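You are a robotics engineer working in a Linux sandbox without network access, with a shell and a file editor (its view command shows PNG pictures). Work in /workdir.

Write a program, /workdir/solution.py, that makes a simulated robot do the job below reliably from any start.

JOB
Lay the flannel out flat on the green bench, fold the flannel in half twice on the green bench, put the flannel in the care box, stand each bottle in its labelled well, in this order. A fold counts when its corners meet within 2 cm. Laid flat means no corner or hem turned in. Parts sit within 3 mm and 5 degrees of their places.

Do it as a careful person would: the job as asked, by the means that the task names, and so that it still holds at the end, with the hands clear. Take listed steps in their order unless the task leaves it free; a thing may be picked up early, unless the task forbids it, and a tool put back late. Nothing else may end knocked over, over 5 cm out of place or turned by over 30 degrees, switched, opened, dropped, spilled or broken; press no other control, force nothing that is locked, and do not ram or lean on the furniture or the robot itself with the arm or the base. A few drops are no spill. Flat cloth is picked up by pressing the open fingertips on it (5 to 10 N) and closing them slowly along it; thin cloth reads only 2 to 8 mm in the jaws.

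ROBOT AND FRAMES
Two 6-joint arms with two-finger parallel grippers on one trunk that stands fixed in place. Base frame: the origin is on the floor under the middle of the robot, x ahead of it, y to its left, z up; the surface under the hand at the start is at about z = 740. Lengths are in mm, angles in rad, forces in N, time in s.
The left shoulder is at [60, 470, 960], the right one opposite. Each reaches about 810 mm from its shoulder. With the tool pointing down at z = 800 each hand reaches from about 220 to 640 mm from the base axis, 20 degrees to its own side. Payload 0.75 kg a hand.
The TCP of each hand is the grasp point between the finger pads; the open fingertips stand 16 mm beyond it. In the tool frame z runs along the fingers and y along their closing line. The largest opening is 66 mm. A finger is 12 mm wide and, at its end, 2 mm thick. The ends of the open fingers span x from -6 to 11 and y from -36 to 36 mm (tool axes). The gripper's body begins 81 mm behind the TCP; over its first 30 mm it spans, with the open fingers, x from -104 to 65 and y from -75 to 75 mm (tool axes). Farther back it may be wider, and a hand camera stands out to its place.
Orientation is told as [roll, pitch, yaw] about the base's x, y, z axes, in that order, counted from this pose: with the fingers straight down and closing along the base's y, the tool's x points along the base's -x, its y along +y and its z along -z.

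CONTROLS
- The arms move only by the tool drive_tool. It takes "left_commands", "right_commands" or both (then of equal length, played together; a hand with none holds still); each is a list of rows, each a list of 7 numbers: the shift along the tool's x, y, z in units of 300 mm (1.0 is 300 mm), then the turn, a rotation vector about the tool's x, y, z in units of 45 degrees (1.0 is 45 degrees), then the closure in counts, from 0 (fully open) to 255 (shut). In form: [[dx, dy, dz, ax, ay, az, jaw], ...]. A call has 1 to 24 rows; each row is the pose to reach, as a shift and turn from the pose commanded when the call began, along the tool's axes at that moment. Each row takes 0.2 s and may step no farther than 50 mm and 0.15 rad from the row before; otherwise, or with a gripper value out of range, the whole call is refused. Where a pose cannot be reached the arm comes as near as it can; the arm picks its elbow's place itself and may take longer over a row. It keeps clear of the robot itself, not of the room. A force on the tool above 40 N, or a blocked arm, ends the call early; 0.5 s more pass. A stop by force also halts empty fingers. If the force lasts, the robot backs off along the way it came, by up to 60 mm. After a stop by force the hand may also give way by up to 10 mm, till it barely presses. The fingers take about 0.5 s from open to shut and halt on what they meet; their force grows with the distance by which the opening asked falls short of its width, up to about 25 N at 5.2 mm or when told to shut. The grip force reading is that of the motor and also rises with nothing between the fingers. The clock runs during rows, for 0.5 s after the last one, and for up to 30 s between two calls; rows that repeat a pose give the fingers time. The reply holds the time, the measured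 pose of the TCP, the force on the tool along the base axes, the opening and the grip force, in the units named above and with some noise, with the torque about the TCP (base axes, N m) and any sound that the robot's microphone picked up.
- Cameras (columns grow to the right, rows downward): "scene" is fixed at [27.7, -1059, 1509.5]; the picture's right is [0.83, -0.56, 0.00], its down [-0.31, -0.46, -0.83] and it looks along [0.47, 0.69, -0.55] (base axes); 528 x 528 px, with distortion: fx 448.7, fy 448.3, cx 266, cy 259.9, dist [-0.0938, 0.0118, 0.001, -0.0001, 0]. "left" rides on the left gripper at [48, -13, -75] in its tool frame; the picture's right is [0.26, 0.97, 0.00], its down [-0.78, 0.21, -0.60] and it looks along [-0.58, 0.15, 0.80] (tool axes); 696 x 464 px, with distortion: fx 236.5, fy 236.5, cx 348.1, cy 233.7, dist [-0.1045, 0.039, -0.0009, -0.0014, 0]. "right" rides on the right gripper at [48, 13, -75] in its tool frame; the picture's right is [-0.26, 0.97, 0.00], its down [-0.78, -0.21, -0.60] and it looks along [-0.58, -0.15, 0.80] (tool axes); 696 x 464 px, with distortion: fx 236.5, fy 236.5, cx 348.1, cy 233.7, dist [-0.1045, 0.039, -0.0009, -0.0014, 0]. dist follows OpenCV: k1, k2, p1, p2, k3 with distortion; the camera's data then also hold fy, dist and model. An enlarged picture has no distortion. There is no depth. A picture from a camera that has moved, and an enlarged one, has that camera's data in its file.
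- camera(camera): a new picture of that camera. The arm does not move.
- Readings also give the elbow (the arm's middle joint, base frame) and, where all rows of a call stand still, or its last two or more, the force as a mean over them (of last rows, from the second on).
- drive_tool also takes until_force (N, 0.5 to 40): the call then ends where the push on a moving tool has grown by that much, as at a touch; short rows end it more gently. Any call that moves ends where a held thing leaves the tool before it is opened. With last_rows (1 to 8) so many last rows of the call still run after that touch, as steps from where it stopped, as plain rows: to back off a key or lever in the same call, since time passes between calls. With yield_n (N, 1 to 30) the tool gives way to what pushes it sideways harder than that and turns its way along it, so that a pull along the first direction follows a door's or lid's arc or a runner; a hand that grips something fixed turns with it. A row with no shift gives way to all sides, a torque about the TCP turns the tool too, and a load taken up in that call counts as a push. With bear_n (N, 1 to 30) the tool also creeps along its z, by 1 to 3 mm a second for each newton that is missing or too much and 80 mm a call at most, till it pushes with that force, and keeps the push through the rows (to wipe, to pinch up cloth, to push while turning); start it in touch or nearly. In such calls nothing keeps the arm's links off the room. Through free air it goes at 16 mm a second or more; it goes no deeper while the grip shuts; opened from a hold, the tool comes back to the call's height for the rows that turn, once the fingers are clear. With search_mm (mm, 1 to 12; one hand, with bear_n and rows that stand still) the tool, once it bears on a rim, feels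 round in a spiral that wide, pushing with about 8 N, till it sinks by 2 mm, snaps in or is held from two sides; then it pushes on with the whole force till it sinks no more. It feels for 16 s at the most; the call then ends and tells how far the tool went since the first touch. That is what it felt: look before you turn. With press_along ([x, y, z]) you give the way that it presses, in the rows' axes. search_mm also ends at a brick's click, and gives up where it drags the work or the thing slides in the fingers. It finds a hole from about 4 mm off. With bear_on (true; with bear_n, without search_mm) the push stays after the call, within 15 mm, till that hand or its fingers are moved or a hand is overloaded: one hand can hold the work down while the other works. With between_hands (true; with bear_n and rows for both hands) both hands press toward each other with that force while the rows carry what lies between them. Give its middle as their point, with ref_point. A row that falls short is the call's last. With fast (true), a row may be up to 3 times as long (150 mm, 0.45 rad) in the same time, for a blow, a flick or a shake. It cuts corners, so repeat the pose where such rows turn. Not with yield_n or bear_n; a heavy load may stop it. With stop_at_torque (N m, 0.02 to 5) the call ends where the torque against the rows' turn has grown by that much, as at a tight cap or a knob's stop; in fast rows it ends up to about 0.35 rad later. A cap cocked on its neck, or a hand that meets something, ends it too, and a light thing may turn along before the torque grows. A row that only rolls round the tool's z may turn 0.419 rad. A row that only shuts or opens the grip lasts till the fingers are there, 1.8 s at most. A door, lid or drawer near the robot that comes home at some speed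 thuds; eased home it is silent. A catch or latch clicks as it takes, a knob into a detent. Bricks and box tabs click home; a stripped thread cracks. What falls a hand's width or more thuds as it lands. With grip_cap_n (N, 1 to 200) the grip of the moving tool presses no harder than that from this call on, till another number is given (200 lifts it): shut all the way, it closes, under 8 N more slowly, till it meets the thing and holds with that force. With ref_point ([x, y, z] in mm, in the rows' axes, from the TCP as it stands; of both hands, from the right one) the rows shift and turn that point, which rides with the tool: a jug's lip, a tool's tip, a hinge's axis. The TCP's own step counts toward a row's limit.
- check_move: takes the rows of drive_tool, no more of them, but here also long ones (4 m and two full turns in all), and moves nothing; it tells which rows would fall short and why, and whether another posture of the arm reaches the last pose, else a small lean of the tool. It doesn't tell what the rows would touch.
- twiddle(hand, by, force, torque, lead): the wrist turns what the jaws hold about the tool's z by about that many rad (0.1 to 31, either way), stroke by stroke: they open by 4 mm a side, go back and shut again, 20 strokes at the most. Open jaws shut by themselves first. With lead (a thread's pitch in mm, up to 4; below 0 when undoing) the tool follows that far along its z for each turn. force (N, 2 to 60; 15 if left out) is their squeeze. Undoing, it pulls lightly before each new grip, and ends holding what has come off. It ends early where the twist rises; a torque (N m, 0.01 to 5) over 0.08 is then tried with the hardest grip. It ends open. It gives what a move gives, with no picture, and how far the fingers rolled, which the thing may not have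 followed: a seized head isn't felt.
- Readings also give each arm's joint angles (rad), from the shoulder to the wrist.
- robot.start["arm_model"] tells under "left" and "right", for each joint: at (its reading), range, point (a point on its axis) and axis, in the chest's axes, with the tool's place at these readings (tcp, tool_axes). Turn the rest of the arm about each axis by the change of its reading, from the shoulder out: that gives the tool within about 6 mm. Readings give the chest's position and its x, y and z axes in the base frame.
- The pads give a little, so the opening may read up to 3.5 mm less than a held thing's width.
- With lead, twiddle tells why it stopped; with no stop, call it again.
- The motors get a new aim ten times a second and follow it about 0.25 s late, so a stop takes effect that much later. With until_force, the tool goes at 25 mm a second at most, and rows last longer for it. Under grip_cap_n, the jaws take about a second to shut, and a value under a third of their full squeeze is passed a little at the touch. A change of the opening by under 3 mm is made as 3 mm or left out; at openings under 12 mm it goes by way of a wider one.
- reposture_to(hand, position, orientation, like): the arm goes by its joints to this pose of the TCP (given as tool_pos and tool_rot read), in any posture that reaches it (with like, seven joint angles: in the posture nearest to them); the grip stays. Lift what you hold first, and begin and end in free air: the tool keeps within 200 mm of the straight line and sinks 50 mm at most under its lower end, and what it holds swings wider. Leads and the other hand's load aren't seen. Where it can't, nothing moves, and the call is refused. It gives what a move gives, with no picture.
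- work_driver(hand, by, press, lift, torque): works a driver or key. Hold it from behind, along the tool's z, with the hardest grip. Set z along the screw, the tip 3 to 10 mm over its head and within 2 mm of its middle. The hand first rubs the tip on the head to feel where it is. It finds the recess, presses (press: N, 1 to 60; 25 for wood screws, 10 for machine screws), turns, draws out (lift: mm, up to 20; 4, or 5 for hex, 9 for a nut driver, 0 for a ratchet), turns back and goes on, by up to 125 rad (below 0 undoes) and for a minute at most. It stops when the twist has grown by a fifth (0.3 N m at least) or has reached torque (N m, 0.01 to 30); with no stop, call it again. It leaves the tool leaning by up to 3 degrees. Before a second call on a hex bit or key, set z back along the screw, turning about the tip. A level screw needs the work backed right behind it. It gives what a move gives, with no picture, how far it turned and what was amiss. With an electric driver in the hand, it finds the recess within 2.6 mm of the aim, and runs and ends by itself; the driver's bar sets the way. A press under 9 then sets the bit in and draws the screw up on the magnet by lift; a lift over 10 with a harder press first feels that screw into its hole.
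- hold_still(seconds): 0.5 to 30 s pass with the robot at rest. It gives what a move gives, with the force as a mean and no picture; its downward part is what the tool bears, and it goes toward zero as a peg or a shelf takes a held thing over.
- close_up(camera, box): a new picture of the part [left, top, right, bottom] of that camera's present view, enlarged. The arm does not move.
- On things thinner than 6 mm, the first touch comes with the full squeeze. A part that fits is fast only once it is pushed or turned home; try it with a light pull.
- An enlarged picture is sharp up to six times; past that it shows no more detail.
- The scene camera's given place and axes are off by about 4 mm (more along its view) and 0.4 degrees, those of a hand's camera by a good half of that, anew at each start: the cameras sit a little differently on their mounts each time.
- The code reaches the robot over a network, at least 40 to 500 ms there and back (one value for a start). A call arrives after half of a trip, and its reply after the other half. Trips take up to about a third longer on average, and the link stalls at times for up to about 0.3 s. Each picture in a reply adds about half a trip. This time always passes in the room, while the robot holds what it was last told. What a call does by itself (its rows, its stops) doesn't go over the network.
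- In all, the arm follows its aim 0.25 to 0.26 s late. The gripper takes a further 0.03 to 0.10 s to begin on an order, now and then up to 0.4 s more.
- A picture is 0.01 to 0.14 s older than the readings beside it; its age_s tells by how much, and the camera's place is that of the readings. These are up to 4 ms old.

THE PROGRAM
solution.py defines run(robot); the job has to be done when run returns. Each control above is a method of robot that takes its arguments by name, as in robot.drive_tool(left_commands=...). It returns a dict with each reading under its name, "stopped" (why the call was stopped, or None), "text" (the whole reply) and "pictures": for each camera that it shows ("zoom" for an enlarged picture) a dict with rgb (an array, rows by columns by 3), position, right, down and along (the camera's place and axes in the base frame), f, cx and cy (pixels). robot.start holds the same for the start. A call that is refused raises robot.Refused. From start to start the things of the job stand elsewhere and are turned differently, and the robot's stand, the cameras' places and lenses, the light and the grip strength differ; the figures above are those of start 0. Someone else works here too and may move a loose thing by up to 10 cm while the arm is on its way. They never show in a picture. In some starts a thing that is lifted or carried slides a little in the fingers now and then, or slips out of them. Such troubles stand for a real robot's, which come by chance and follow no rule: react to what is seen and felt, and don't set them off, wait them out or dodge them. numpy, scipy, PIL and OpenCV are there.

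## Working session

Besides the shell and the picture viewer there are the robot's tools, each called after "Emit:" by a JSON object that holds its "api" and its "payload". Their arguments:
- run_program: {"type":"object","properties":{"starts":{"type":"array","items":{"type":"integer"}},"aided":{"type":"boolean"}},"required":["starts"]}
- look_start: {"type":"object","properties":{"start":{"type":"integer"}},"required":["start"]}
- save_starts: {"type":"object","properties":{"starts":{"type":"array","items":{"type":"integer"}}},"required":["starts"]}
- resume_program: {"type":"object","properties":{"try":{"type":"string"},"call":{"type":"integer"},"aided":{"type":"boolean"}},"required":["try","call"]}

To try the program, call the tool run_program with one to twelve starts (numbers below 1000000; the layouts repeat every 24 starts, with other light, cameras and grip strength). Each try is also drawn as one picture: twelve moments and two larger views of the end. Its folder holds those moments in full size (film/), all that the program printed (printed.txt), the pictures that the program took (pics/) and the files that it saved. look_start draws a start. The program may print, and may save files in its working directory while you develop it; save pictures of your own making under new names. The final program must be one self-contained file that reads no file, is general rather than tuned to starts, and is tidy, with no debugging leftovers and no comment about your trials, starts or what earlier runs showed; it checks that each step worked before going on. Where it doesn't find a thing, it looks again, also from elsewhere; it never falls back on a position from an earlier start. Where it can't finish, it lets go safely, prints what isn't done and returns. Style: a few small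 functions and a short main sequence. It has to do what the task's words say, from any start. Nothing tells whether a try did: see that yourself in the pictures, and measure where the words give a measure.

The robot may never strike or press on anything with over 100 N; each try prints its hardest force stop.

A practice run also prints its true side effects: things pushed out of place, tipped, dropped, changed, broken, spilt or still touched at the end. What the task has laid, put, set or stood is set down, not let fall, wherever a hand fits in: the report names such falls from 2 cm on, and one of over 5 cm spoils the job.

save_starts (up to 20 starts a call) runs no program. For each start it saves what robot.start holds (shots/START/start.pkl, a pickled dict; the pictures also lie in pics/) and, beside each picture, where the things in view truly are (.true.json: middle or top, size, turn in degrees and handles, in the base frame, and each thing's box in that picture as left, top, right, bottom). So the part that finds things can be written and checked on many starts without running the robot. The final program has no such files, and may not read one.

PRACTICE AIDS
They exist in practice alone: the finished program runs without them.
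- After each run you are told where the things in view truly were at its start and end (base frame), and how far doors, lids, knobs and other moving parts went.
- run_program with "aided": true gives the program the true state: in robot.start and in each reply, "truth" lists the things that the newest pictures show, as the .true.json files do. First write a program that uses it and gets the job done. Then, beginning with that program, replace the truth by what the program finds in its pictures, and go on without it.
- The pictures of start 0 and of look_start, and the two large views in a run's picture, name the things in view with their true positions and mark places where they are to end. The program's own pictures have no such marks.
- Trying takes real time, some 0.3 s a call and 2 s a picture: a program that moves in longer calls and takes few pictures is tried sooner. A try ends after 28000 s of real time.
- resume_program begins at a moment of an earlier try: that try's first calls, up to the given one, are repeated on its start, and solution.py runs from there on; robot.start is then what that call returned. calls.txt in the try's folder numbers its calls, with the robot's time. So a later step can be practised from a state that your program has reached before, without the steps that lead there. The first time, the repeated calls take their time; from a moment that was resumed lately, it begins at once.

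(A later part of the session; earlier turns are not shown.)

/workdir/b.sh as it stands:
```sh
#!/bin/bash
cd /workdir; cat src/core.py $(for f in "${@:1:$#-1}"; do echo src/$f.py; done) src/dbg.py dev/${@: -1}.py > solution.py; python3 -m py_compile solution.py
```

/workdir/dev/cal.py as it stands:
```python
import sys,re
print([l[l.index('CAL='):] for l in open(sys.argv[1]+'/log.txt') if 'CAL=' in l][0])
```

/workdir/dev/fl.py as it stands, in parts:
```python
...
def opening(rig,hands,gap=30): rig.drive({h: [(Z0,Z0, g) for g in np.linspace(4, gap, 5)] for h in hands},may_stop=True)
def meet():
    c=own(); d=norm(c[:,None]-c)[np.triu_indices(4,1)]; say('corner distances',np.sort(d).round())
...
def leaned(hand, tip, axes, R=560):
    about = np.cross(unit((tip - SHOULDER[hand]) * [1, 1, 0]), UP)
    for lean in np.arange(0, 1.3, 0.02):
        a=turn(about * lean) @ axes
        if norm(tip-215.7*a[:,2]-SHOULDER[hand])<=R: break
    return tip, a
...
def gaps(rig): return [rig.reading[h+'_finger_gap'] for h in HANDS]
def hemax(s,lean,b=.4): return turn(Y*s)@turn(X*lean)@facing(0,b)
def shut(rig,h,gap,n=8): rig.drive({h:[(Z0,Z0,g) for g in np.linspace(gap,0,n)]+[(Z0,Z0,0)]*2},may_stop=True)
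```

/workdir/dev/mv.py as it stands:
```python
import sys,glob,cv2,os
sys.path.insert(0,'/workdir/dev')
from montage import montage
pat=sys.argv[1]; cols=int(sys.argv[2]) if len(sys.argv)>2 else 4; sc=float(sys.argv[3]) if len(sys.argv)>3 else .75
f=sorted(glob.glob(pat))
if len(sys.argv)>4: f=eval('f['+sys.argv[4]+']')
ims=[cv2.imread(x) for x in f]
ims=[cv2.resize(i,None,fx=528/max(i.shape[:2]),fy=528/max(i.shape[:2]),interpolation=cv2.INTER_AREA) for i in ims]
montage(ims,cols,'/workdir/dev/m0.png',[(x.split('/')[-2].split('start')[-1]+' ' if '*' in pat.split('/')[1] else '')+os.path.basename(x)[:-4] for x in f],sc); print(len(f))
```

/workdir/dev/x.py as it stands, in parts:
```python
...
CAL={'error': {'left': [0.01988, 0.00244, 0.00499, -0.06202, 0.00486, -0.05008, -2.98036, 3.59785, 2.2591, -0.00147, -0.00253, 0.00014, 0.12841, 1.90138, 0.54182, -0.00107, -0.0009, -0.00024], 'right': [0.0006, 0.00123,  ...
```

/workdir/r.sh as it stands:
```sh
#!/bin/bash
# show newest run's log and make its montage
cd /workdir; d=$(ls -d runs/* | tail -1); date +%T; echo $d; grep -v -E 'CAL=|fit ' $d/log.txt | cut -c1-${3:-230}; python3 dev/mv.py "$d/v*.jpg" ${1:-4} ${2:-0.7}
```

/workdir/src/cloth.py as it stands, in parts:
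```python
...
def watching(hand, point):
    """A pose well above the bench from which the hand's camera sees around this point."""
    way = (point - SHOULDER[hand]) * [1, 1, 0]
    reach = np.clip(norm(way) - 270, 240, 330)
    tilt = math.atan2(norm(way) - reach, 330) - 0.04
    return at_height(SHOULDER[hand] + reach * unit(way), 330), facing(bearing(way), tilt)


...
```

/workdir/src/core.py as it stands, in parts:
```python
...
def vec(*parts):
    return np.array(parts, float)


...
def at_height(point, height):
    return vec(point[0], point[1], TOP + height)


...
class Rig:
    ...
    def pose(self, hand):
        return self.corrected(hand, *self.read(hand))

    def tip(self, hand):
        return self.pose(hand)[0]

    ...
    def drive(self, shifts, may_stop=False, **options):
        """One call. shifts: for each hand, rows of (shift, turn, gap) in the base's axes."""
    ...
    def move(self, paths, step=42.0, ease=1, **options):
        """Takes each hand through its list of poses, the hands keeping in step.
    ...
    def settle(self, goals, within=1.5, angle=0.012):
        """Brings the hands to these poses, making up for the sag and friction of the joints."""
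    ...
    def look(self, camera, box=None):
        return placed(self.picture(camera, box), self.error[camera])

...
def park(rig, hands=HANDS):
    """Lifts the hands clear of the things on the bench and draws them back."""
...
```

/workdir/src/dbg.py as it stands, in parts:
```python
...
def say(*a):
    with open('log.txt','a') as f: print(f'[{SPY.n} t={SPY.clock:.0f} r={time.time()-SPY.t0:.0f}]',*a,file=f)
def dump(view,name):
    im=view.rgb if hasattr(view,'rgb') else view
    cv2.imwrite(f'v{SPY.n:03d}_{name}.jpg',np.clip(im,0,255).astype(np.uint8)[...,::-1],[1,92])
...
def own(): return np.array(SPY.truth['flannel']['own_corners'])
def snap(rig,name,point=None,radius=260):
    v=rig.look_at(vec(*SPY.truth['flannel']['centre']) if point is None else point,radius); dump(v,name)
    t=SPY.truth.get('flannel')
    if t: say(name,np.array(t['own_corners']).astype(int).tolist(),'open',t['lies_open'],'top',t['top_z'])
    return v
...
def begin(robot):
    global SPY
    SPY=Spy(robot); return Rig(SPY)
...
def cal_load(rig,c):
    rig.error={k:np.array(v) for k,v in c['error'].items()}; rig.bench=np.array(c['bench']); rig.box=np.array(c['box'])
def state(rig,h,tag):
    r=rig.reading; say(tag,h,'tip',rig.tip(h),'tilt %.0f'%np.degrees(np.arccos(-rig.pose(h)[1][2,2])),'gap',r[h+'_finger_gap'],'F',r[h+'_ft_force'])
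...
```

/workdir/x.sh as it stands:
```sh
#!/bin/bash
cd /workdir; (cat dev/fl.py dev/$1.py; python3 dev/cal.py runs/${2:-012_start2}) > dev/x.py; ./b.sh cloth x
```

```bash
cd /workdir; ./r.sh 4 0.75
```

```text
13:39:32
runs/035_start2
[1 t=431 r=2] r [332.8 115.4 783.7]
[4 t=435 r=11] up [[380, 216, 741], [384, 211, 754], [441, -90, 742], [441, -89, 741]] open 0.36 top 852.0
[5 t=435 r=13] corner distances [  1.  14. 306. 307. 311. 312.]
[10 t=441 r=24] astride [[378, 215, 741], [386, 210, 750], [440, -89, 742], [439, -88, 741]] open 0.36 top 855.0
[11 t=445 r=31] [1.8, 2.1]
[13 t=445 r=35] taken [[368, 211, 741], [375, 203, 745], [438, -88, 742], [438, -87, 741]] open 0.35 top 856.0
[13 t=445 r=35] corner distances [  1.  11. 297. 298. 306. 307.]
[15 t=448 r=42] flat [[368, 212, 741], [418, 212, 749], [433, -85, 742], [433, -84, 741]] open 0.39 top 818.0
[15 t=448 r=42] corner distances [  1.  51. 296. 297. 303. 304.]
[18 t=454 r=56] alone [[369, 212, 741], [421, 212, 751], [433, -85, 742], [433, -84, 741]] open 0.43 top 790.0
[18 t=454 r=56] corner distances [  1.  53. 296. 297. 303. 304.]
[20 t=458 r=66] dragged [[388, 339, 741], [447, 350, 767], [457, 39, 742], [457, 39, 741]] open 0.47 top 784.0
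[22 t=458 r=70] corner distances [  1.  65. 308. 308. 312. 312.]
[22 t=458 r=70] held left tip [388.6 345.  776.1] tilt 55 gap 1.8 F [-4.5, -1.3, 5.5]
11
```

View /workdir/dev/m0.png

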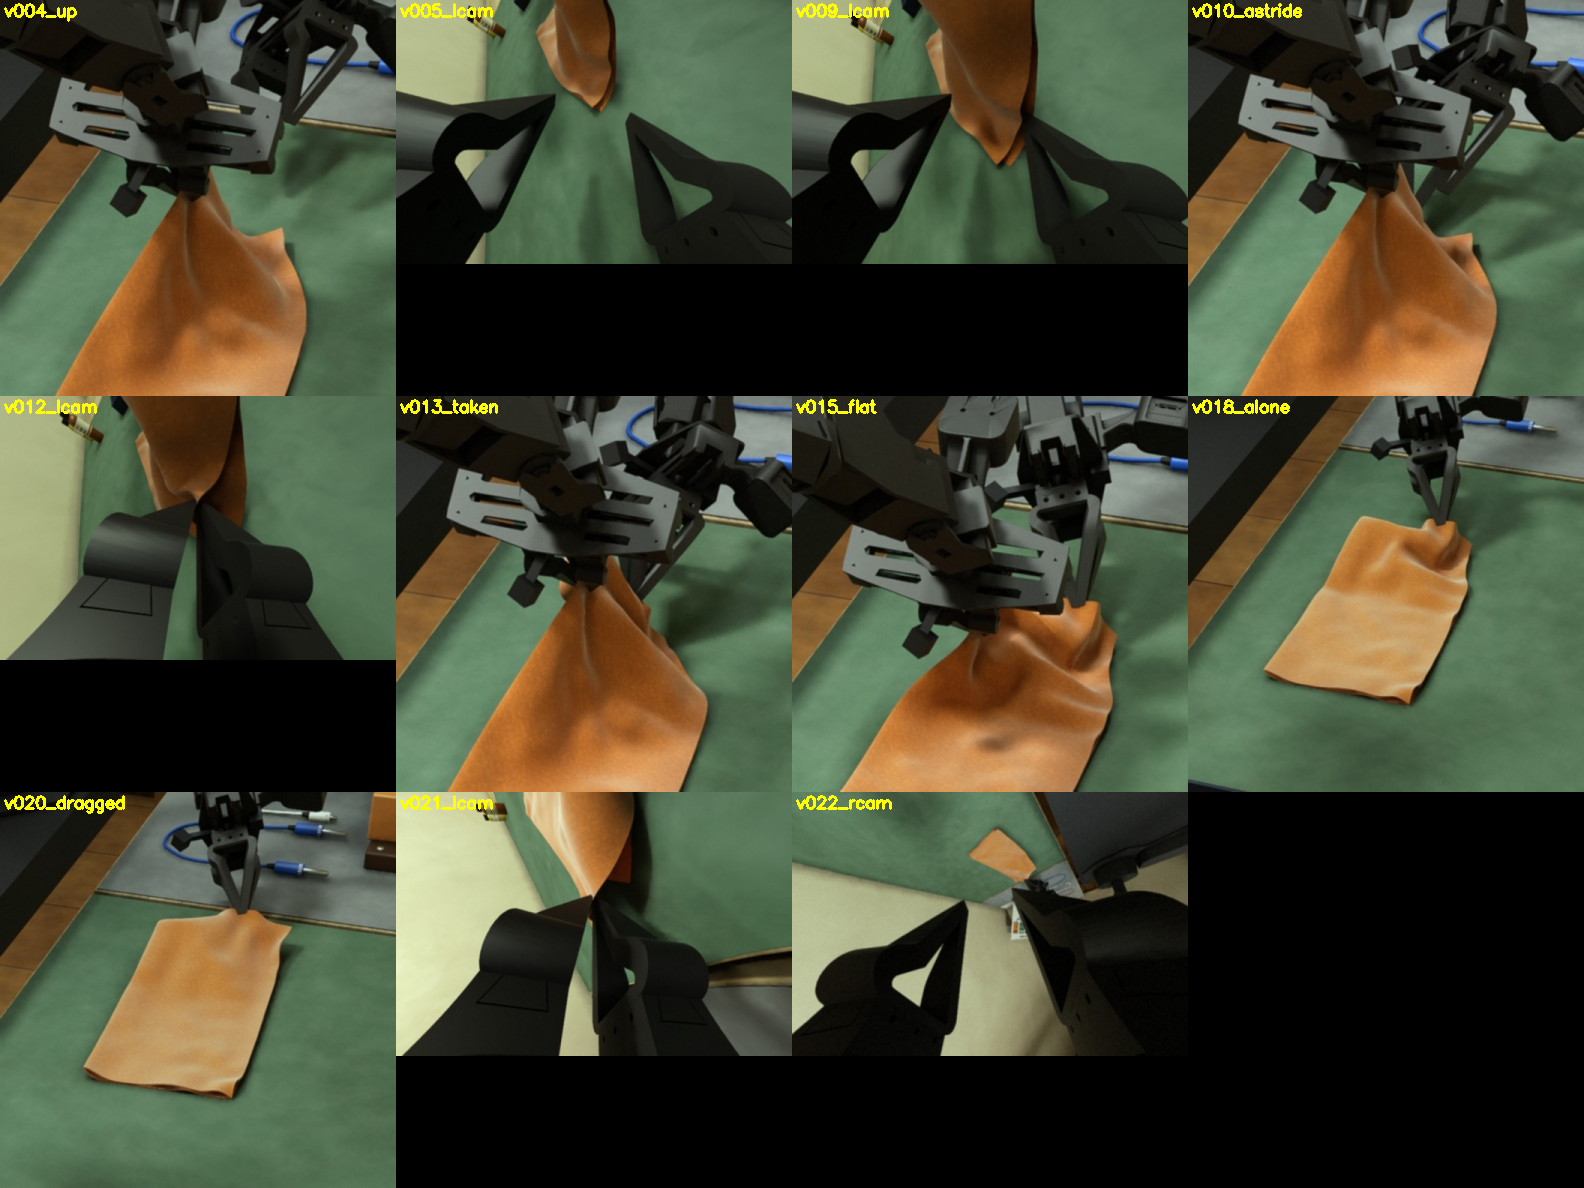

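```bash
cd /workdir; cat > dev/e26.py <<'EOF'
def run(robot):
    rig=begin(robot); cal_load(rig,CAL); t=vec(324,184.5,765); rig.gap['right']=0; rig.gap['left']=66
    r,ra=rig.pose('right'); say('r',r)
    rig.move({'right':[(at_height(r+vec(5,-5,0),75),ra)]},12)
    g=(at_height(t+vec(16,-16,0),36),hemax(.7,-1.1))
    rig.move({'left':[(g[0]+vec(0,80,15),g[1])]}); snap(rig,'up',at_height(t,30),130); dump(rig.look('left'),'lcam'); meet()
    rig.move({'left':[(g[0]+vec(0,50,0),g[1]),g]},15); rig.settle({'left':g}); dump(rig.look('left'),'lcam'); snap(rig,'astride',at_height(t,30),130)
    shut(rig,'left',66); say(gaps(rig)); dump(rig.look('left'),'lcam'); snap(rig,'taken',at_height(t,30),130); meet()
    rig.move({'right':[(at_height(r+vec(0,0,0),35),ra)],'left':[(at_height(t+vec(55,-5,0),42),hemax(0,-.9))]},12); snap(rig,'flat',at_height(t,30),130); meet()
    opening(rig,['right'],36); rig.move({'right':[(at_height(r+vec(0,-40,0),100),ra),watching('right',vec(390,100,740))]}); snap(rig,'alone',None,200); meet()
    rig.move({'left':[(at_height(vec(388,340,0),32),hemax(0,-.9))]},20,ease=5); snap(rig,'dragged',None,200); dump(rig.look('left'),'lcam'); dump(rig.look('right'),'rcam'); meet(); state(rig,'left','held')
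EOF
./x.sh e26
```

```text
(no output)
```

Emit:
{"api": "resume_program", "payload": {"try": "034_start2", "call": 269, "aided": true}}

```text
start 2: the program ran to its end; ended at 466 s after 25 calls; force stops 0; side effects: ck flannel is still touched; picture: runs/036_start2/film.png
truly, at the start (base frame, mm): flannel middle [394.0, 102.0, 763.0], its own corners [[455.0, 103.0, 741.0], [478.0, 40.0, 763.0], [357.0, 38.0, 741.0], [364.0, 232.0, 741.0]], 24% lying open; green bench top [498.0, -130.0, 740.0], turned -90.0 degrees; care box top [368.0, -394.0, 744.0], turned -90.0 degrees; polish bottle middle [616.0, -368.0, 791.0], turned 53.0 degrees; oil bottle middle [696.0, -484.0, 785.0], turned -8.0 degrees; care box middle [368.0, -420.0, 756.0], turned -90.0 degrees
truly, at the end (base frame, mm): flannel middle [408.0, 212.0, 749.0], its own corners [[467.0, 373.0, 753.0], [472.0, 366.0, 767.0], [476.0, 57.0, 742.0], [476.0, 58.0, 741.0]], 48% lying open; green bench top [498.0, -130.0, 740.0], turned -90.0 degrees; care box top [368.0, -394.0, 744.0], turned -90.0 degrees; polish bottle middle [616.0, -368.0, 791.0], turned 53.0 degrees; oil bottle middle [696.0, -484.0, 785.0], turned -8.0 degrees; blue plug middle [416.0, 540.0, 747.0], turned -90.0 degrees; blue lead middle [299.0, 600.0, 743.0]; blue plug middle [416.0, 660.0, 747.0], turned -90.0 degrees; white plug middle [410.0, 709.0, 746.0], turned -90.0 degrees; care box middle [368.0, -420.0, 756.0], turned -90.0 degrees
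```

```bash
cd /workdir; ./r.sh 4 0.75
```

```text
13:42:22
runs/036_start2
[1 t=431 r=2] r [332.8 115.4 783.7]
[4 t=435 r=11] up [[413, 213, 741], [411, 206, 758], [445, -100, 742], [444, -99, 741]] open 0.4 top 835.0
[5 t=435 r=13] corner distances [  2.  18. 307. 308. 314. 315.]
[13 t=444 r=32] astride [[409, 214, 741], [407, 207, 758], [444, -98, 742], [444, -97, 741]] open 0.4 top 837.0
[14 t=451 r=47] [2.4, 2.1]
[16 t=451 r=50] taken [[402, 214, 741], [402, 207, 756], [444, -96, 742], [444, -95, 741]] open 0.39 top 838.0
[16 t=451 r=50] corner distances [  1.  17. 305. 306. 312. 313.]
[18 t=454 r=58] flat [[431, 220, 744], [435, 210, 747], [442, -95, 742], [442, -94, 741]] open 0.4 top 812.0
[18 t=454 r=58] corner distances [  1.  11. 304. 305. 314. 315.]
[21 t=461 r=75] alone [[442, 220, 749], [445, 212, 752], [441, -95, 742], [441, -94, 741]] open 0.43 top 804.0
[21 t=461 r=75] corner distances [  1.   9. 306. 307. 314. 315.]
[23 t=465 r=87] dragged [[467, 373, 753], [472, 366, 767], [476, 57, 742], [476, 58, 741]] open 0.48 top 795.0
[25 t=465 r=91] corner distances [  1.  16. 309. 310. 315. 316.]
[25 t=465 r=91] held left tip [388.3 339.3 776. ] tilt 56 gap 2.4 F [-4.6, -1.5, 4.3]
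11
```

View /workdir/dev/m0.png

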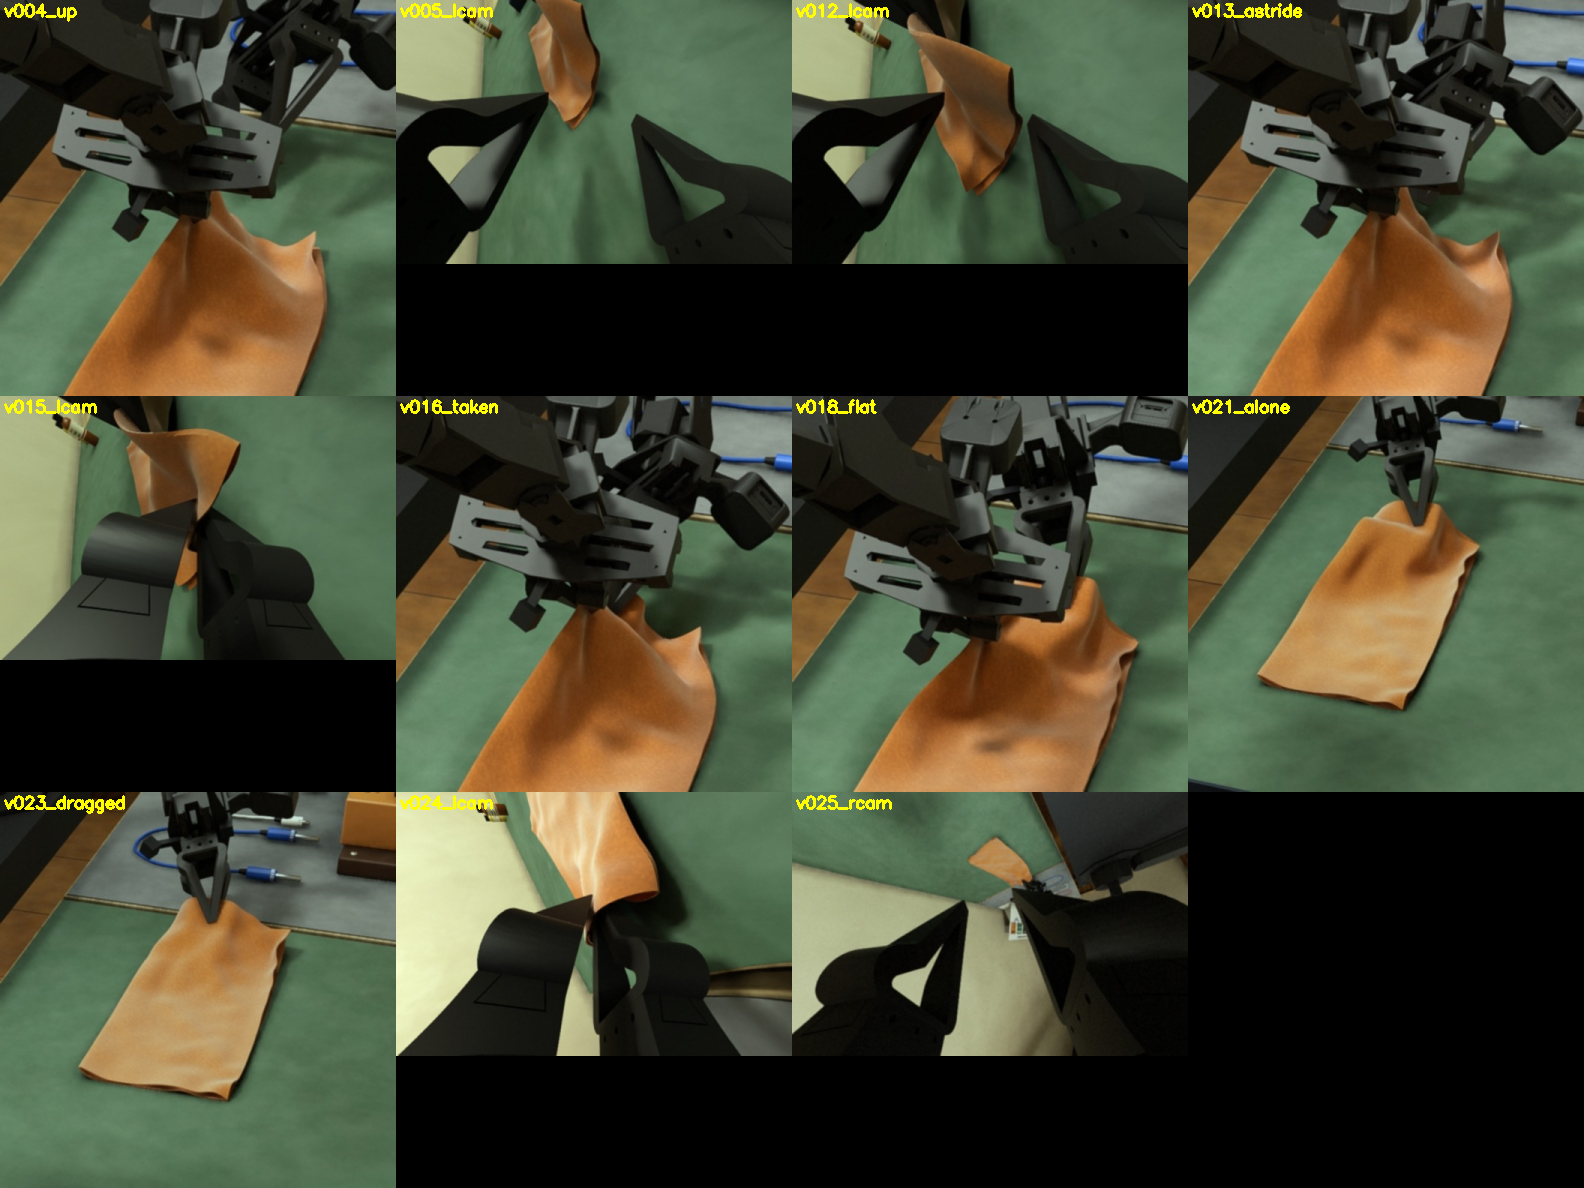

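```bash
cd /workdir; cat > dev/e27.py <<'EOF'
def run(robot):
    rig=begin(robot); cal_load(rig,CAL); h='left'; rig.gap[h]=0; t=rig.tip(h)
    def at(y,z,l): return leaned(h,at_height(vec(t[0]+3,y,0),z),hemax(0,l))
    rig.move({h:[at(315,85,-.5),at(225,128,0)]},20,ease=5); snap(rig,'top',None,170)
    rig.move({h:[at(160,105,.45),at(100,45,.7)]},18,ease=5); snap(rig,'near',None,130); meet()
    rig.settle({h:at(95,26,.7)},2,.1); snap(rig,'end',None,130); meet(); state(rig,h,'end')
    opening(rig,[h],26); snap(rig,'open',None,130); meet()
    rig.move({h:[at(50,40,.7),at(40,120,.4)]},12); park(rig); snap(rig,'fold2',None,130); meet()
EOF
./x.sh e27
```

```text
(no output)
```

Emit:
{"api": "resume_program", "payload": {"try": "036_start2", "call": 294, "aided": true}}

```text
start 2: the program ran to its end; ended at 487 s after 12 calls; force stops 0; side effects: none; picture: runs/037_start2/film.png
truly, at the start (base frame, mm): flannel middle [394.0, 102.0, 763.0], its own corners [[455.0, 103.0, 741.0], [478.0, 40.0, 763.0], [357.0, 38.0, 741.0], [364.0, 232.0, 741.0]], 24% lying open; green bench top [498.0, -130.0, 740.0], turned -90.0 degrees; care box top [368.0, -394.0, 744.0], turned -90.0 degrees; polish bottle middle [616.0, -368.0, 791.0], turned 53.0 degrees; oil bottle middle [696.0, -484.0, 785.0], turned -8.0 degrees; care box middle [368.0, -420.0, 756.0], turned -90.0 degrees
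truly, at the end (base frame, mm): flannel middle [409.0, 134.0, 746.0], its own corners [[450.0, 72.0, 745.0], [410.0, 94.0, 743.0], [476.0, 57.0, 744.0], [476.0, 57.0, 741.0]], 26% lying open; green bench top [498.0, -130.0, 740.0], turned -90.0 degrees; care box top [368.0, -394.0, 744.0], turned -90.0 degrees; polish bottle middle [616.0, -368.0, 791.0], turned 53.0 degrees; oil bottle middle [696.0, -484.0, 785.0], turned -8.0 degrees; blue plug middle [416.0, 540.0, 747.0], turned -90.0 degrees; blue lead middle [299.0, 600.0, 743.0]; care box middle [368.0, -420.0, 756.0], turned -90.0 degrees; blue plug middle [416.0, 660.0, 747.0], turned -90.0 degrees; white plug middle [410.0, 709.0, 746.0], turned -90.0 degrees
```

```bash
cd /workdir; ./r.sh 3 0.9
```

```text
13:45:44
runs/037_start2
[3 t=470 r=16] top [[457, 284, 881], [468, 258, 881], [476, 57, 743], [476, 57, 741]] open 0.32 top 890.0
[5 t=475 r=28] near [[447, 72, 751], [409, 96, 744], [476, 57, 743], [476, 57, 741]] open 0.26 top 806.0
[5 t=475 r=28] corner distances [ 2. 34. 34. 45. 78. 78.]
[7 t=476 r=32] end [[448, 72, 744], [409, 95, 744], [476, 57, 743], [476, 57, 741]] open 0.26 top 790.0
[7 t=476 r=32] corner distances [ 2. 32. 32. 45. 77. 77.]
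[7 t=476 r=32] end left tip [390.4  96.2 767.3] tilt 46 gap 2.4 F [-5.8, 11.3, 3.7]
[9 t=479 r=40] open [[451, 72, 745], [409, 94, 745], [476, 57, 744], [476, 57, 741]] open 0.26 top 776.0
[9 t=479 r=40] corner distances [ 3. 29. 29. 47. 77. 77.]
[12 t=486 r=49] fold2 [[450, 72, 745], [410, 94, 743], [476, 57, 744], [476, 57, 741]] open 0.26 top 768.0
[12 t=486 r=49] corner distances [ 3. 30. 30. 46. 76. 76.]
5
```

View /workdir/dev/m0.png

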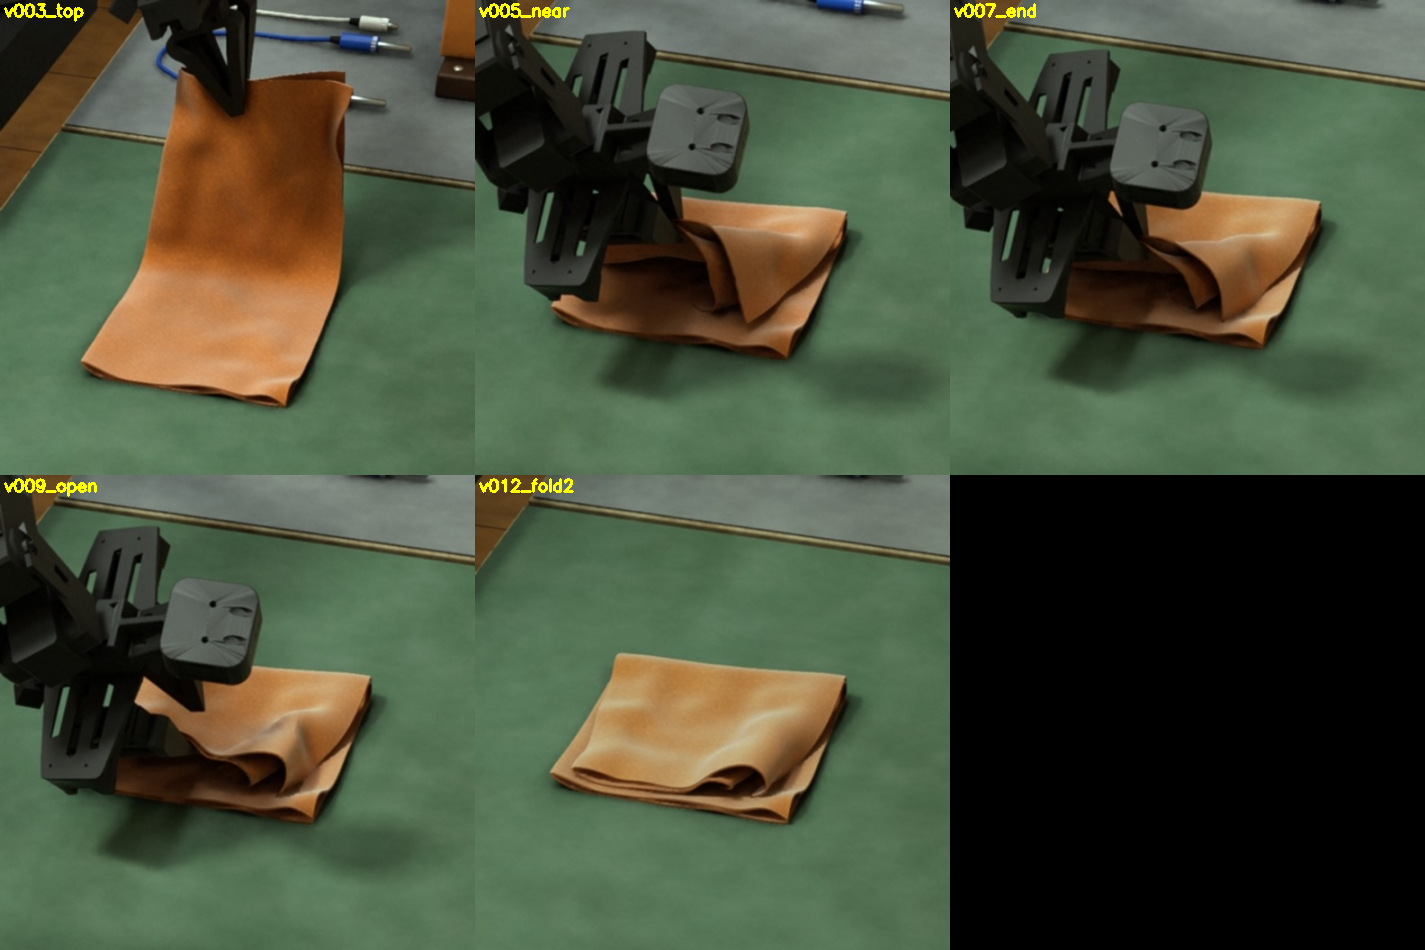

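```bash
cd /workdir; cat > dev/e28.py <<'EOF'
def run(robot):
    rig=begin(robot); cal_load(rig,CAL); h='left'; rig.gap['right']=0; rig.gap[h]=66; B=.3
    r,ra=rig.pose('right'); p,a=rig.pose(h)
    def low(p,a): return a[:,1]*np.sign(a[2,1])
    say('lower tip',p-33*low(p,a))
    def by_lower(x,y,z,a,gap=66): return at_height(vec(x,y,0),z)+gap/2*low(0,a),a
    rig.move({h:[by_lower(345,180,8,hemax(.3,-1.0,B)),by_lower(380,182,7,hemax(0,-.95,B)),by_lower(412,182,7,hemax(0,-.95,B))],
              'right':[(at_height(r,z),ra) for z in (62,48,36)]},10)
    g=by_lower(412,182,6,hemax(0,-.95,B)); rig.settle({h:g}); dump(rig.look(h),'lcam'); snap(rig,'slid',vec(390,190,760),130); meet()
    n=low(*g); gs=list(np.linspace(66,0,12))+[0,0]
    rig.drive({h:[(-n*(66-x)*.3,Z0,x) for x in gs]},may_stop=True); say(gaps(rig)); dump(rig.look(h),'lcam'); snap(rig,'taken',vec(390,190,760),130); meet(); state(rig,h,'held')
    opening(rig,['right'],36); rig.move({'right':[(at_height(r+vec(0,-40,0),100),ra),watching('right',vec(390,100,740))]})
    t=rig.tip(h)
    rig.move({h:[(at_height(vec(t[0]+8,340,0),32),hemax(0,-.9,B))]},20,ease=5); snap(rig,'dragged',None,200); meet(); state(rig,'left','held')
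    t=rig.tip(h); c=own(); far=c[2]; near=(c[0]+c[1])/2; dx=far[0]-near[0]; y=far[1]+(near[1]-t[1])+5
    def at(f,y,z,l): return leaned(h,at_height(vec(t[0]+dx*f,y,0),z),hemax(0,l,B))
    rig.move({h:[at(.1,315,85,-.5),at(.45,225,128,-.1)]},20,ease=5); snap(rig,'top',None,170)
    rig.move({h:[at(.75,160,105,.25),at(1,y+5,48,.5)]},18,ease=5); snap(rig,'near',None,130); meet()
    rig.settle({h:at(1,y,26,.5)},2,.1); snap(rig,'end',None,130); meet(); state(rig,h,'end')
    opening(rig,[h],26); snap(rig,'open',None,130); meet()
    rig.move({h:[at(1,y-45,45,.5),at(1,y-50,120,.4)]},12); park(rig); snap(rig,'fold2',None,130); meet()
EOF
./x.sh e28
```

```text
(no output)
```

Emit:
{"api": "resume_program", "payload": {"try": "036_start2", "call": 282, "aided": true}}

```text
start 2: the program ran to its end; ended at 489 s after 27 calls; force stops 0; side effects: none; picture: runs/038_start2/film.png
truly, at the start (base frame, mm): flannel middle [394.0, 102.0, 763.0], its own corners [[455.0, 103.0, 741.0], [478.0, 40.0, 763.0], [357.0, 38.0, 741.0], [364.0, 232.0, 741.0]], 24% lying open; green bench top [498.0, -130.0, 740.0], turned -90.0 degrees; care box top [368.0, -394.0, 744.0], turned -90.0 degrees; polish bottle middle [616.0, -368.0, 791.0], turned 53.0 degrees; oil bottle middle [696.0, -484.0, 785.0], turned -8.0 degrees; care box middle [368.0, -420.0, 756.0], turned -90.0 degrees
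truly, at the end (base frame, mm): flannel middle [390.0, 117.0, 746.0], its own corners [[450.0, 32.0, 750.0], [446.0, 28.0, 749.0], [450.0, 45.0, 742.0], [451.0, 47.0, 741.0]], 26% lying open; green bench top [498.0, -130.0, 740.0], turned -90.0 degrees; care box top [368.0, -394.0, 744.0], turned -90.0 degrees; polish bottle middle [616.0, -368.0, 791.0], turned 53.0 degrees; oil bottle middle [696.0, -484.0, 785.0], turned -8.0 degrees; blue plug middle [416.0, 540.0, 747.0], turned -90.0 degrees; blue lead middle [299.0, 600.0, 743.0]; care box middle [368.0, -420.0, 756.0], turned -90.0 degrees; blue plug middle [416.0, 660.0, 747.0], turned -90.0 degrees; white plug middle [410.0, 709.0, 746.0], turned -90.0 degrees
```

```bash
cd /workdir; ./r.sh 4 0.75
```

```text
13:49:44
runs/038_start2
[1 t=444 r=2] lower tip [321.  183.9 752.5]
[5 t=449 r=15] slid [[455, 198, 741], [460, 186, 750], [442, -96, 742], [442, -95, 741]] open 0.4 top 816.0
[5 t=449 r=15] corner distances [  1.  16. 282. 283. 293. 294.]
[6 t=454 r=24] [2.4, 2.1]
[8 t=454 r=27] taken [[456, 196, 745], [462, 180, 754], [442, -96, 742], [442, -95, 741]] open 0.4 top 814.0
[8 t=454 r=27] corner distances [  1.  19. 276. 277. 291. 292.]
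[8 t=454 r=27] held left tip [413.3 172.9 756.5] tilt 56 gap 2.4 F [-4.4, 1.7, 6.0]
[12 t=464 r=52] dragged [[467, 359, 753], [465, 351, 759], [453, 48, 743], [453, 47, 741]] open 0.49 top 780.0
[12 t=464 r=52] corner distances [  2.  10. 304. 305. 311. 313.]
[12 t=464 r=52] held left tip [415.8 338.7 764. ] tilt 54 gap 2.4 F [-3.8, -1.2, -2.1]
[14 t=468 r=64] top [[460, 254, 884], [460, 234, 881], [451, 49, 743], [451, 48, 741]] open 0.34 top 894.0
[16 t=472 r=78] near [[459, 56, 798], [450, 47, 787], [451, 48, 743], [451, 47, 741]] open 0.24 top 811.0
[16 t=472 r=78] corner distances [ 2. 17. 44. 46. 56. 58.]
[22 t=478 r=95] end [[452, 48, 779], [449, 48, 773], [450, 45, 742], [451, 47, 741]] open 0.24 top 791.0
[22 t=478 r=95] corner distances [ 2.  7. 31. 32. 37. 38.]
[22 t=478 r=95] end left tip [403.   66.9 767.2] tilt 32 gap 2.4 F [-7.9, 15.9, 2.4]
[24 t=481 r=102] open [[450, 39, 768], [445, 35, 765], [450, 45, 742], [451, 47, 741]] open 0.25 top 780.0
[24 t=481 r=102] corner distances [ 2.  7. 26. 27. 27. 28.]
[27 t=488 r=113] fold2 [[450, 32, 750], [446, 28, 749], [450, 45, 742], [451, 47, 741]] open 0.26 top 774.0
[27 t=488 r=113] corner distances [ 2.  6. 15. 18. 19. 21.]
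10
```

View /workdir/dev/m0.png

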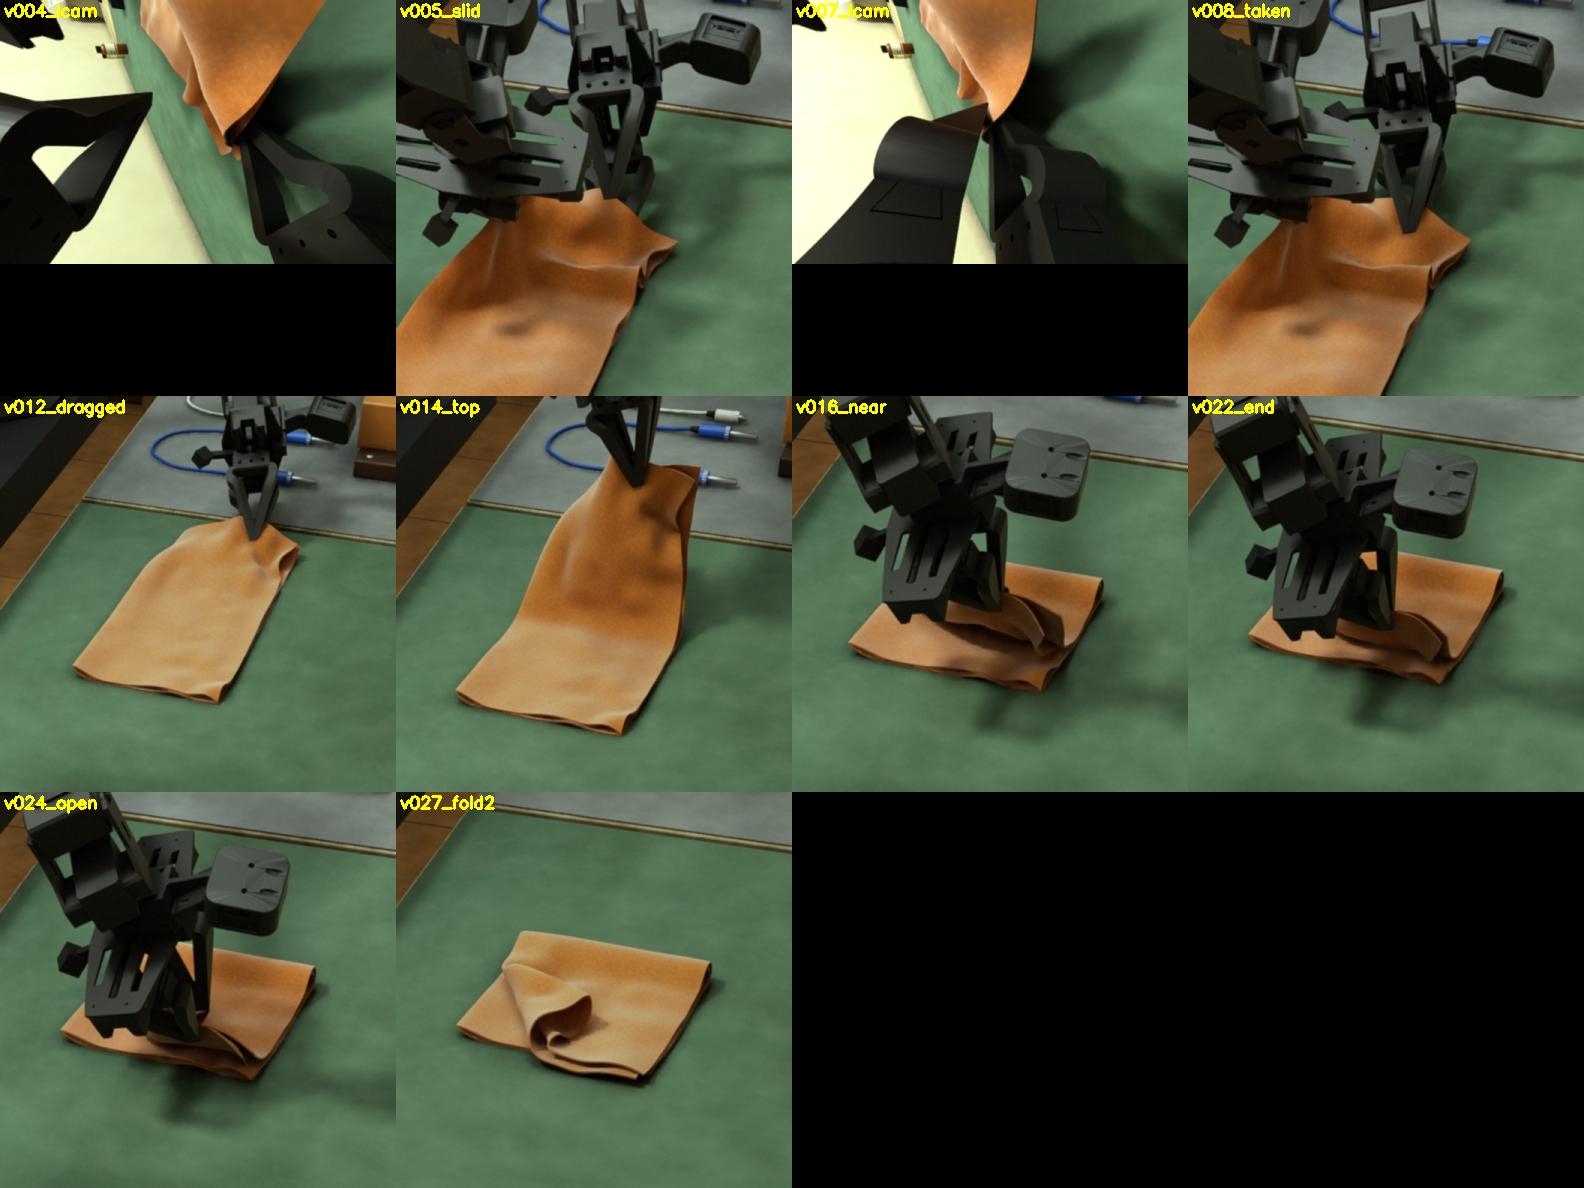

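```bash
cd /workdir; cat > dev/e27.py <<'EOF'
def run(robot):
    rig=begin(robot); cal_load(rig,CAL); h='left'; rig.gap[h]=0; t=rig.tip(h)
    def at(y,z,l): return leaned(h,at_height(vec(t[0]+3,y,0),z),hemax(0,l))
    rig.move({h:[at(325,62,-.5),at(290,72,0)]},14,ease=3); snap(rig,'top',None,170)
    rig.move({h:[at(250,55,.3),at(215,36,.35)]},14,ease=3); snap(rig,'over',None,150); meet()
    rig.move({h:[at(150,30,.35)]},14,ease=3); snap(rig,'near',None,130); meet()
    rig.move({h:[at(100,28,.4)]},14,ease=3)
    rig.settle({h:at(97,24,.45)},2,.1); snap(rig,'end',None,130); meet(); state(rig,h,'end')
    opening(rig,[h],26); snap(rig,'open',None,130); meet()
    rig.move({h:[at(55,45,.45),at(45,120,.4)]},12); park(rig); snap(rig,'fold2',None,130); meet()
EOF
./x.sh e27
```

```text
(no output)
```

Emit:
{"api": "resume_program", "payload": {"try": "036_start2", "call": 294, "aided": true}}

```text
start 2: the program ran to its end; ended at 490 s after 15 calls; force stops 0; side effects: none; picture: runs/039_start2/film.png
truly, at the start (base frame, mm): flannel middle [394.0, 102.0, 763.0], its own corners [[455.0, 103.0, 741.0], [478.0, 40.0, 763.0], [357.0, 38.0, 741.0], [364.0, 232.0, 741.0]], 24% lying open; green bench top [498.0, -130.0, 740.0], turned -90.0 degrees; care box top [368.0, -394.0, 744.0], turned -90.0 degrees; polish bottle middle [616.0, -368.0, 791.0], turned 53.0 degrees; oil bottle middle [696.0, -484.0, 785.0], turned -8.0 degrees; care box middle [368.0, -420.0, 756.0], turned -90.0 degrees
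truly, at the end (base frame, mm): flannel middle [408.0, 134.0, 745.0], its own corners [[448.0, 75.0, 744.0], [404.0, 110.0, 743.0], [475.0, 57.0, 744.0], [476.0, 57.0, 741.0]], 26% lying open; green bench top [498.0, -130.0, 740.0], turned -90.0 degrees; care box top [368.0, -394.0, 744.0], turned -90.0 degrees; polish bottle middle [616.0, -368.0, 791.0], turned 53.0 degrees; oil bottle middle [696.0, -484.0, 785.0], turned -8.0 degrees; blue plug middle [416.0, 540.0, 747.0], turned -90.0 degrees; blue lead middle [299.0, 600.0, 743.0]; care box middle [368.0, -420.0, 756.0], turned -90.0 degrees; blue plug middle [416.0, 660.0, 747.0], turned -90.0 degrees; white plug middle [410.0, 709.0, 746.0], turned -90.0 degrees
```

```bash
cd /workdir; ./r.sh 3 0.8
```

```text
13:54:09
runs/039_start2
[3 t=470 r=16] top [[477, 315, 828], [474, 291, 828], [476, 57, 743], [476, 57, 741]] open 0.41 top 835.0
[5 t=473 r=25] over [[457, 193, 754], [434, 200, 743], [476, 57, 743], [476, 57, 741]] open 0.35 top 802.0
[5 t=473 r=25] corner distances [  2.  26. 138. 138. 149. 149.]
[7 t=476 r=34] near [[437, 141, 745], [410, 157, 743], [476, 57, 743], [476, 57, 741]] open 0.3 top 795.0
[7 t=476 r=34] corner distances [  2.  31.  93.  93. 120. 120.]
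[10 t=480 r=47] end [[438, 92, 744], [404, 110, 743], [475, 57, 743], [476, 57, 741]] open 0.26 top 790.0
[10 t=480 r=47] corner distances [ 2. 38. 51. 52. 89. 89.]
[10 t=480 r=47] end left tip [389.8  95.8 764.5] tilt 34 gap 2.4 F [-6.2, 12.2, 3.8]
[12 t=482 r=59] open [[447, 75, 745], [404, 110, 743], [475, 57, 743], [476, 57, 741]] open 0.26 top 779.0
[12 t=482 r=59] corner distances [ 2. 33. 34. 55. 89. 89.]
[15 t=489 r=72] fold2 [[448, 75, 744], [404, 110, 743], [475, 57, 744], [476, 57, 741]] open 0.26 top 768.0
[15 t=489 r=72] corner distances [ 3. 32. 33. 56. 89. 89.]
6
```

View /workdir/dev/m0.png

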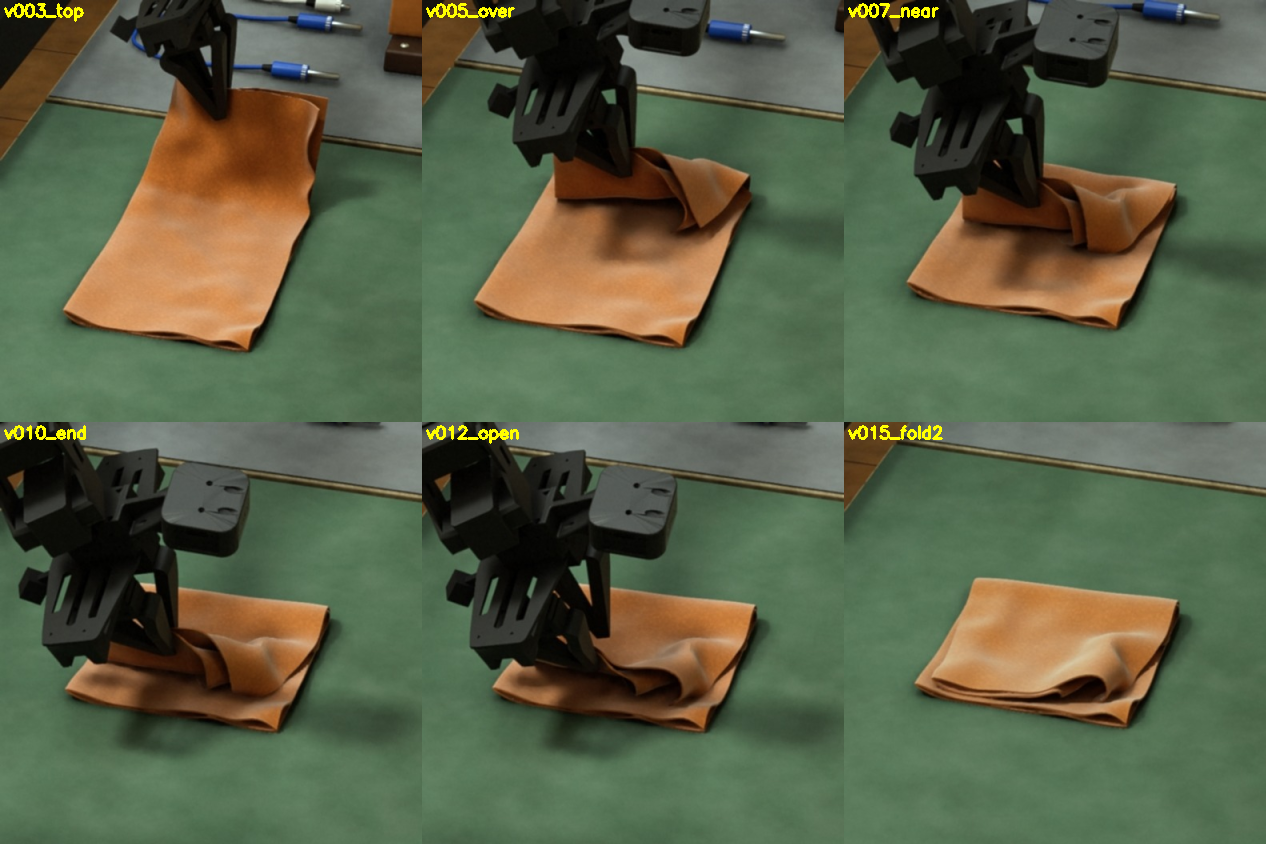

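```bash
cd /workdir; cat > dev/e29.py <<'EOF'
def run(robot):
    rig=begin(robot); cal_load(rig,CAL); h='left'; rig.gap[h]=0; t=rig.tip(h); B=.3
    def at(y,z,l): return leaned(h,at_height(vec(t[0]-12*(339-y)/260,y,0),z),hemax(0,l,B))
    rig.move({h:[at(325,58,-.4),at(292,72,.15)]},14,ease=3); snap(rig,'top',None,170)
    rig.move({h:[at(250,68,.45),at(215,66,.5)]},14,ease=3); snap(rig,'over',None,150); meet()
    rig.move({h:[at(150,66,.5)]},14,ease=3); snap(rig,'near',None,130); meet()
    rig.move({h:[at(85,45,.5)]},14,ease=3)
    rig.settle({h:at(80,24,.5)},2,.1); snap(rig,'end',None,130); meet(); state(rig,h,'end')
    opening(rig,[h],26); snap(rig,'open',None,130); meet()
    rig.move({h:[at(45,45,.45),at(45,120,.4)]},12); park(rig); snap(rig,'fold2',None,130); meet()
EOF
./x.sh e29
```

```text
(no output)
```

Emit:
{"api": "resume_program", "payload": {"try": "038_start2", "call": 294, "aided": true}}

```text
start 2: the program ran to its end; ended at 492 s after 19 calls; force stops 0; side effects: none; picture: runs/040_start2/film.png
truly, at the start (base frame, mm): flannel middle [394.0, 102.0, 763.0], its own corners [[455.0, 103.0, 741.0], [478.0, 40.0, 763.0], [357.0, 38.0, 741.0], [364.0, 232.0, 741.0]], 24% lying open; green bench top [498.0, -130.0, 740.0], turned -90.0 degrees; care box top [368.0, -394.0, 744.0], turned -90.0 degrees; polish bottle middle [616.0, -368.0, 791.0], turned 53.0 degrees; oil bottle middle [696.0, -484.0, 785.0], turned -8.0 degrees; care box middle [368.0, -420.0, 756.0], turned -90.0 degrees
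truly, at the end (base frame, mm): flannel middle [388.0, 123.0, 744.0], its own corners [[455.0, 48.0, 753.0], [450.0, 44.0, 753.0], [451.0, 47.0, 742.0], [452.0, 49.0, 741.0]], 26% lying open; green bench top [498.0, -130.0, 740.0], turned -90.0 degrees; care box top [368.0, -394.0, 744.0], turned -90.0 degrees; polish bottle middle [616.0, -368.0, 791.0], turned 53.0 degrees; oil bottle middle [696.0, -484.0, 785.0], turned -8.0 degrees; blue plug middle [416.0, 540.0, 747.0], turned -90.0 degrees; care box middle [368.0, -420.0, 756.0], turned -90.0 degrees; blue lead middle [299.0, 600.0, 743.0]; blue plug middle [416.0, 660.0, 747.0], turned -90.0 degrees; white plug middle [410.0, 709.0, 746.0], turned -90.0 degrees
```

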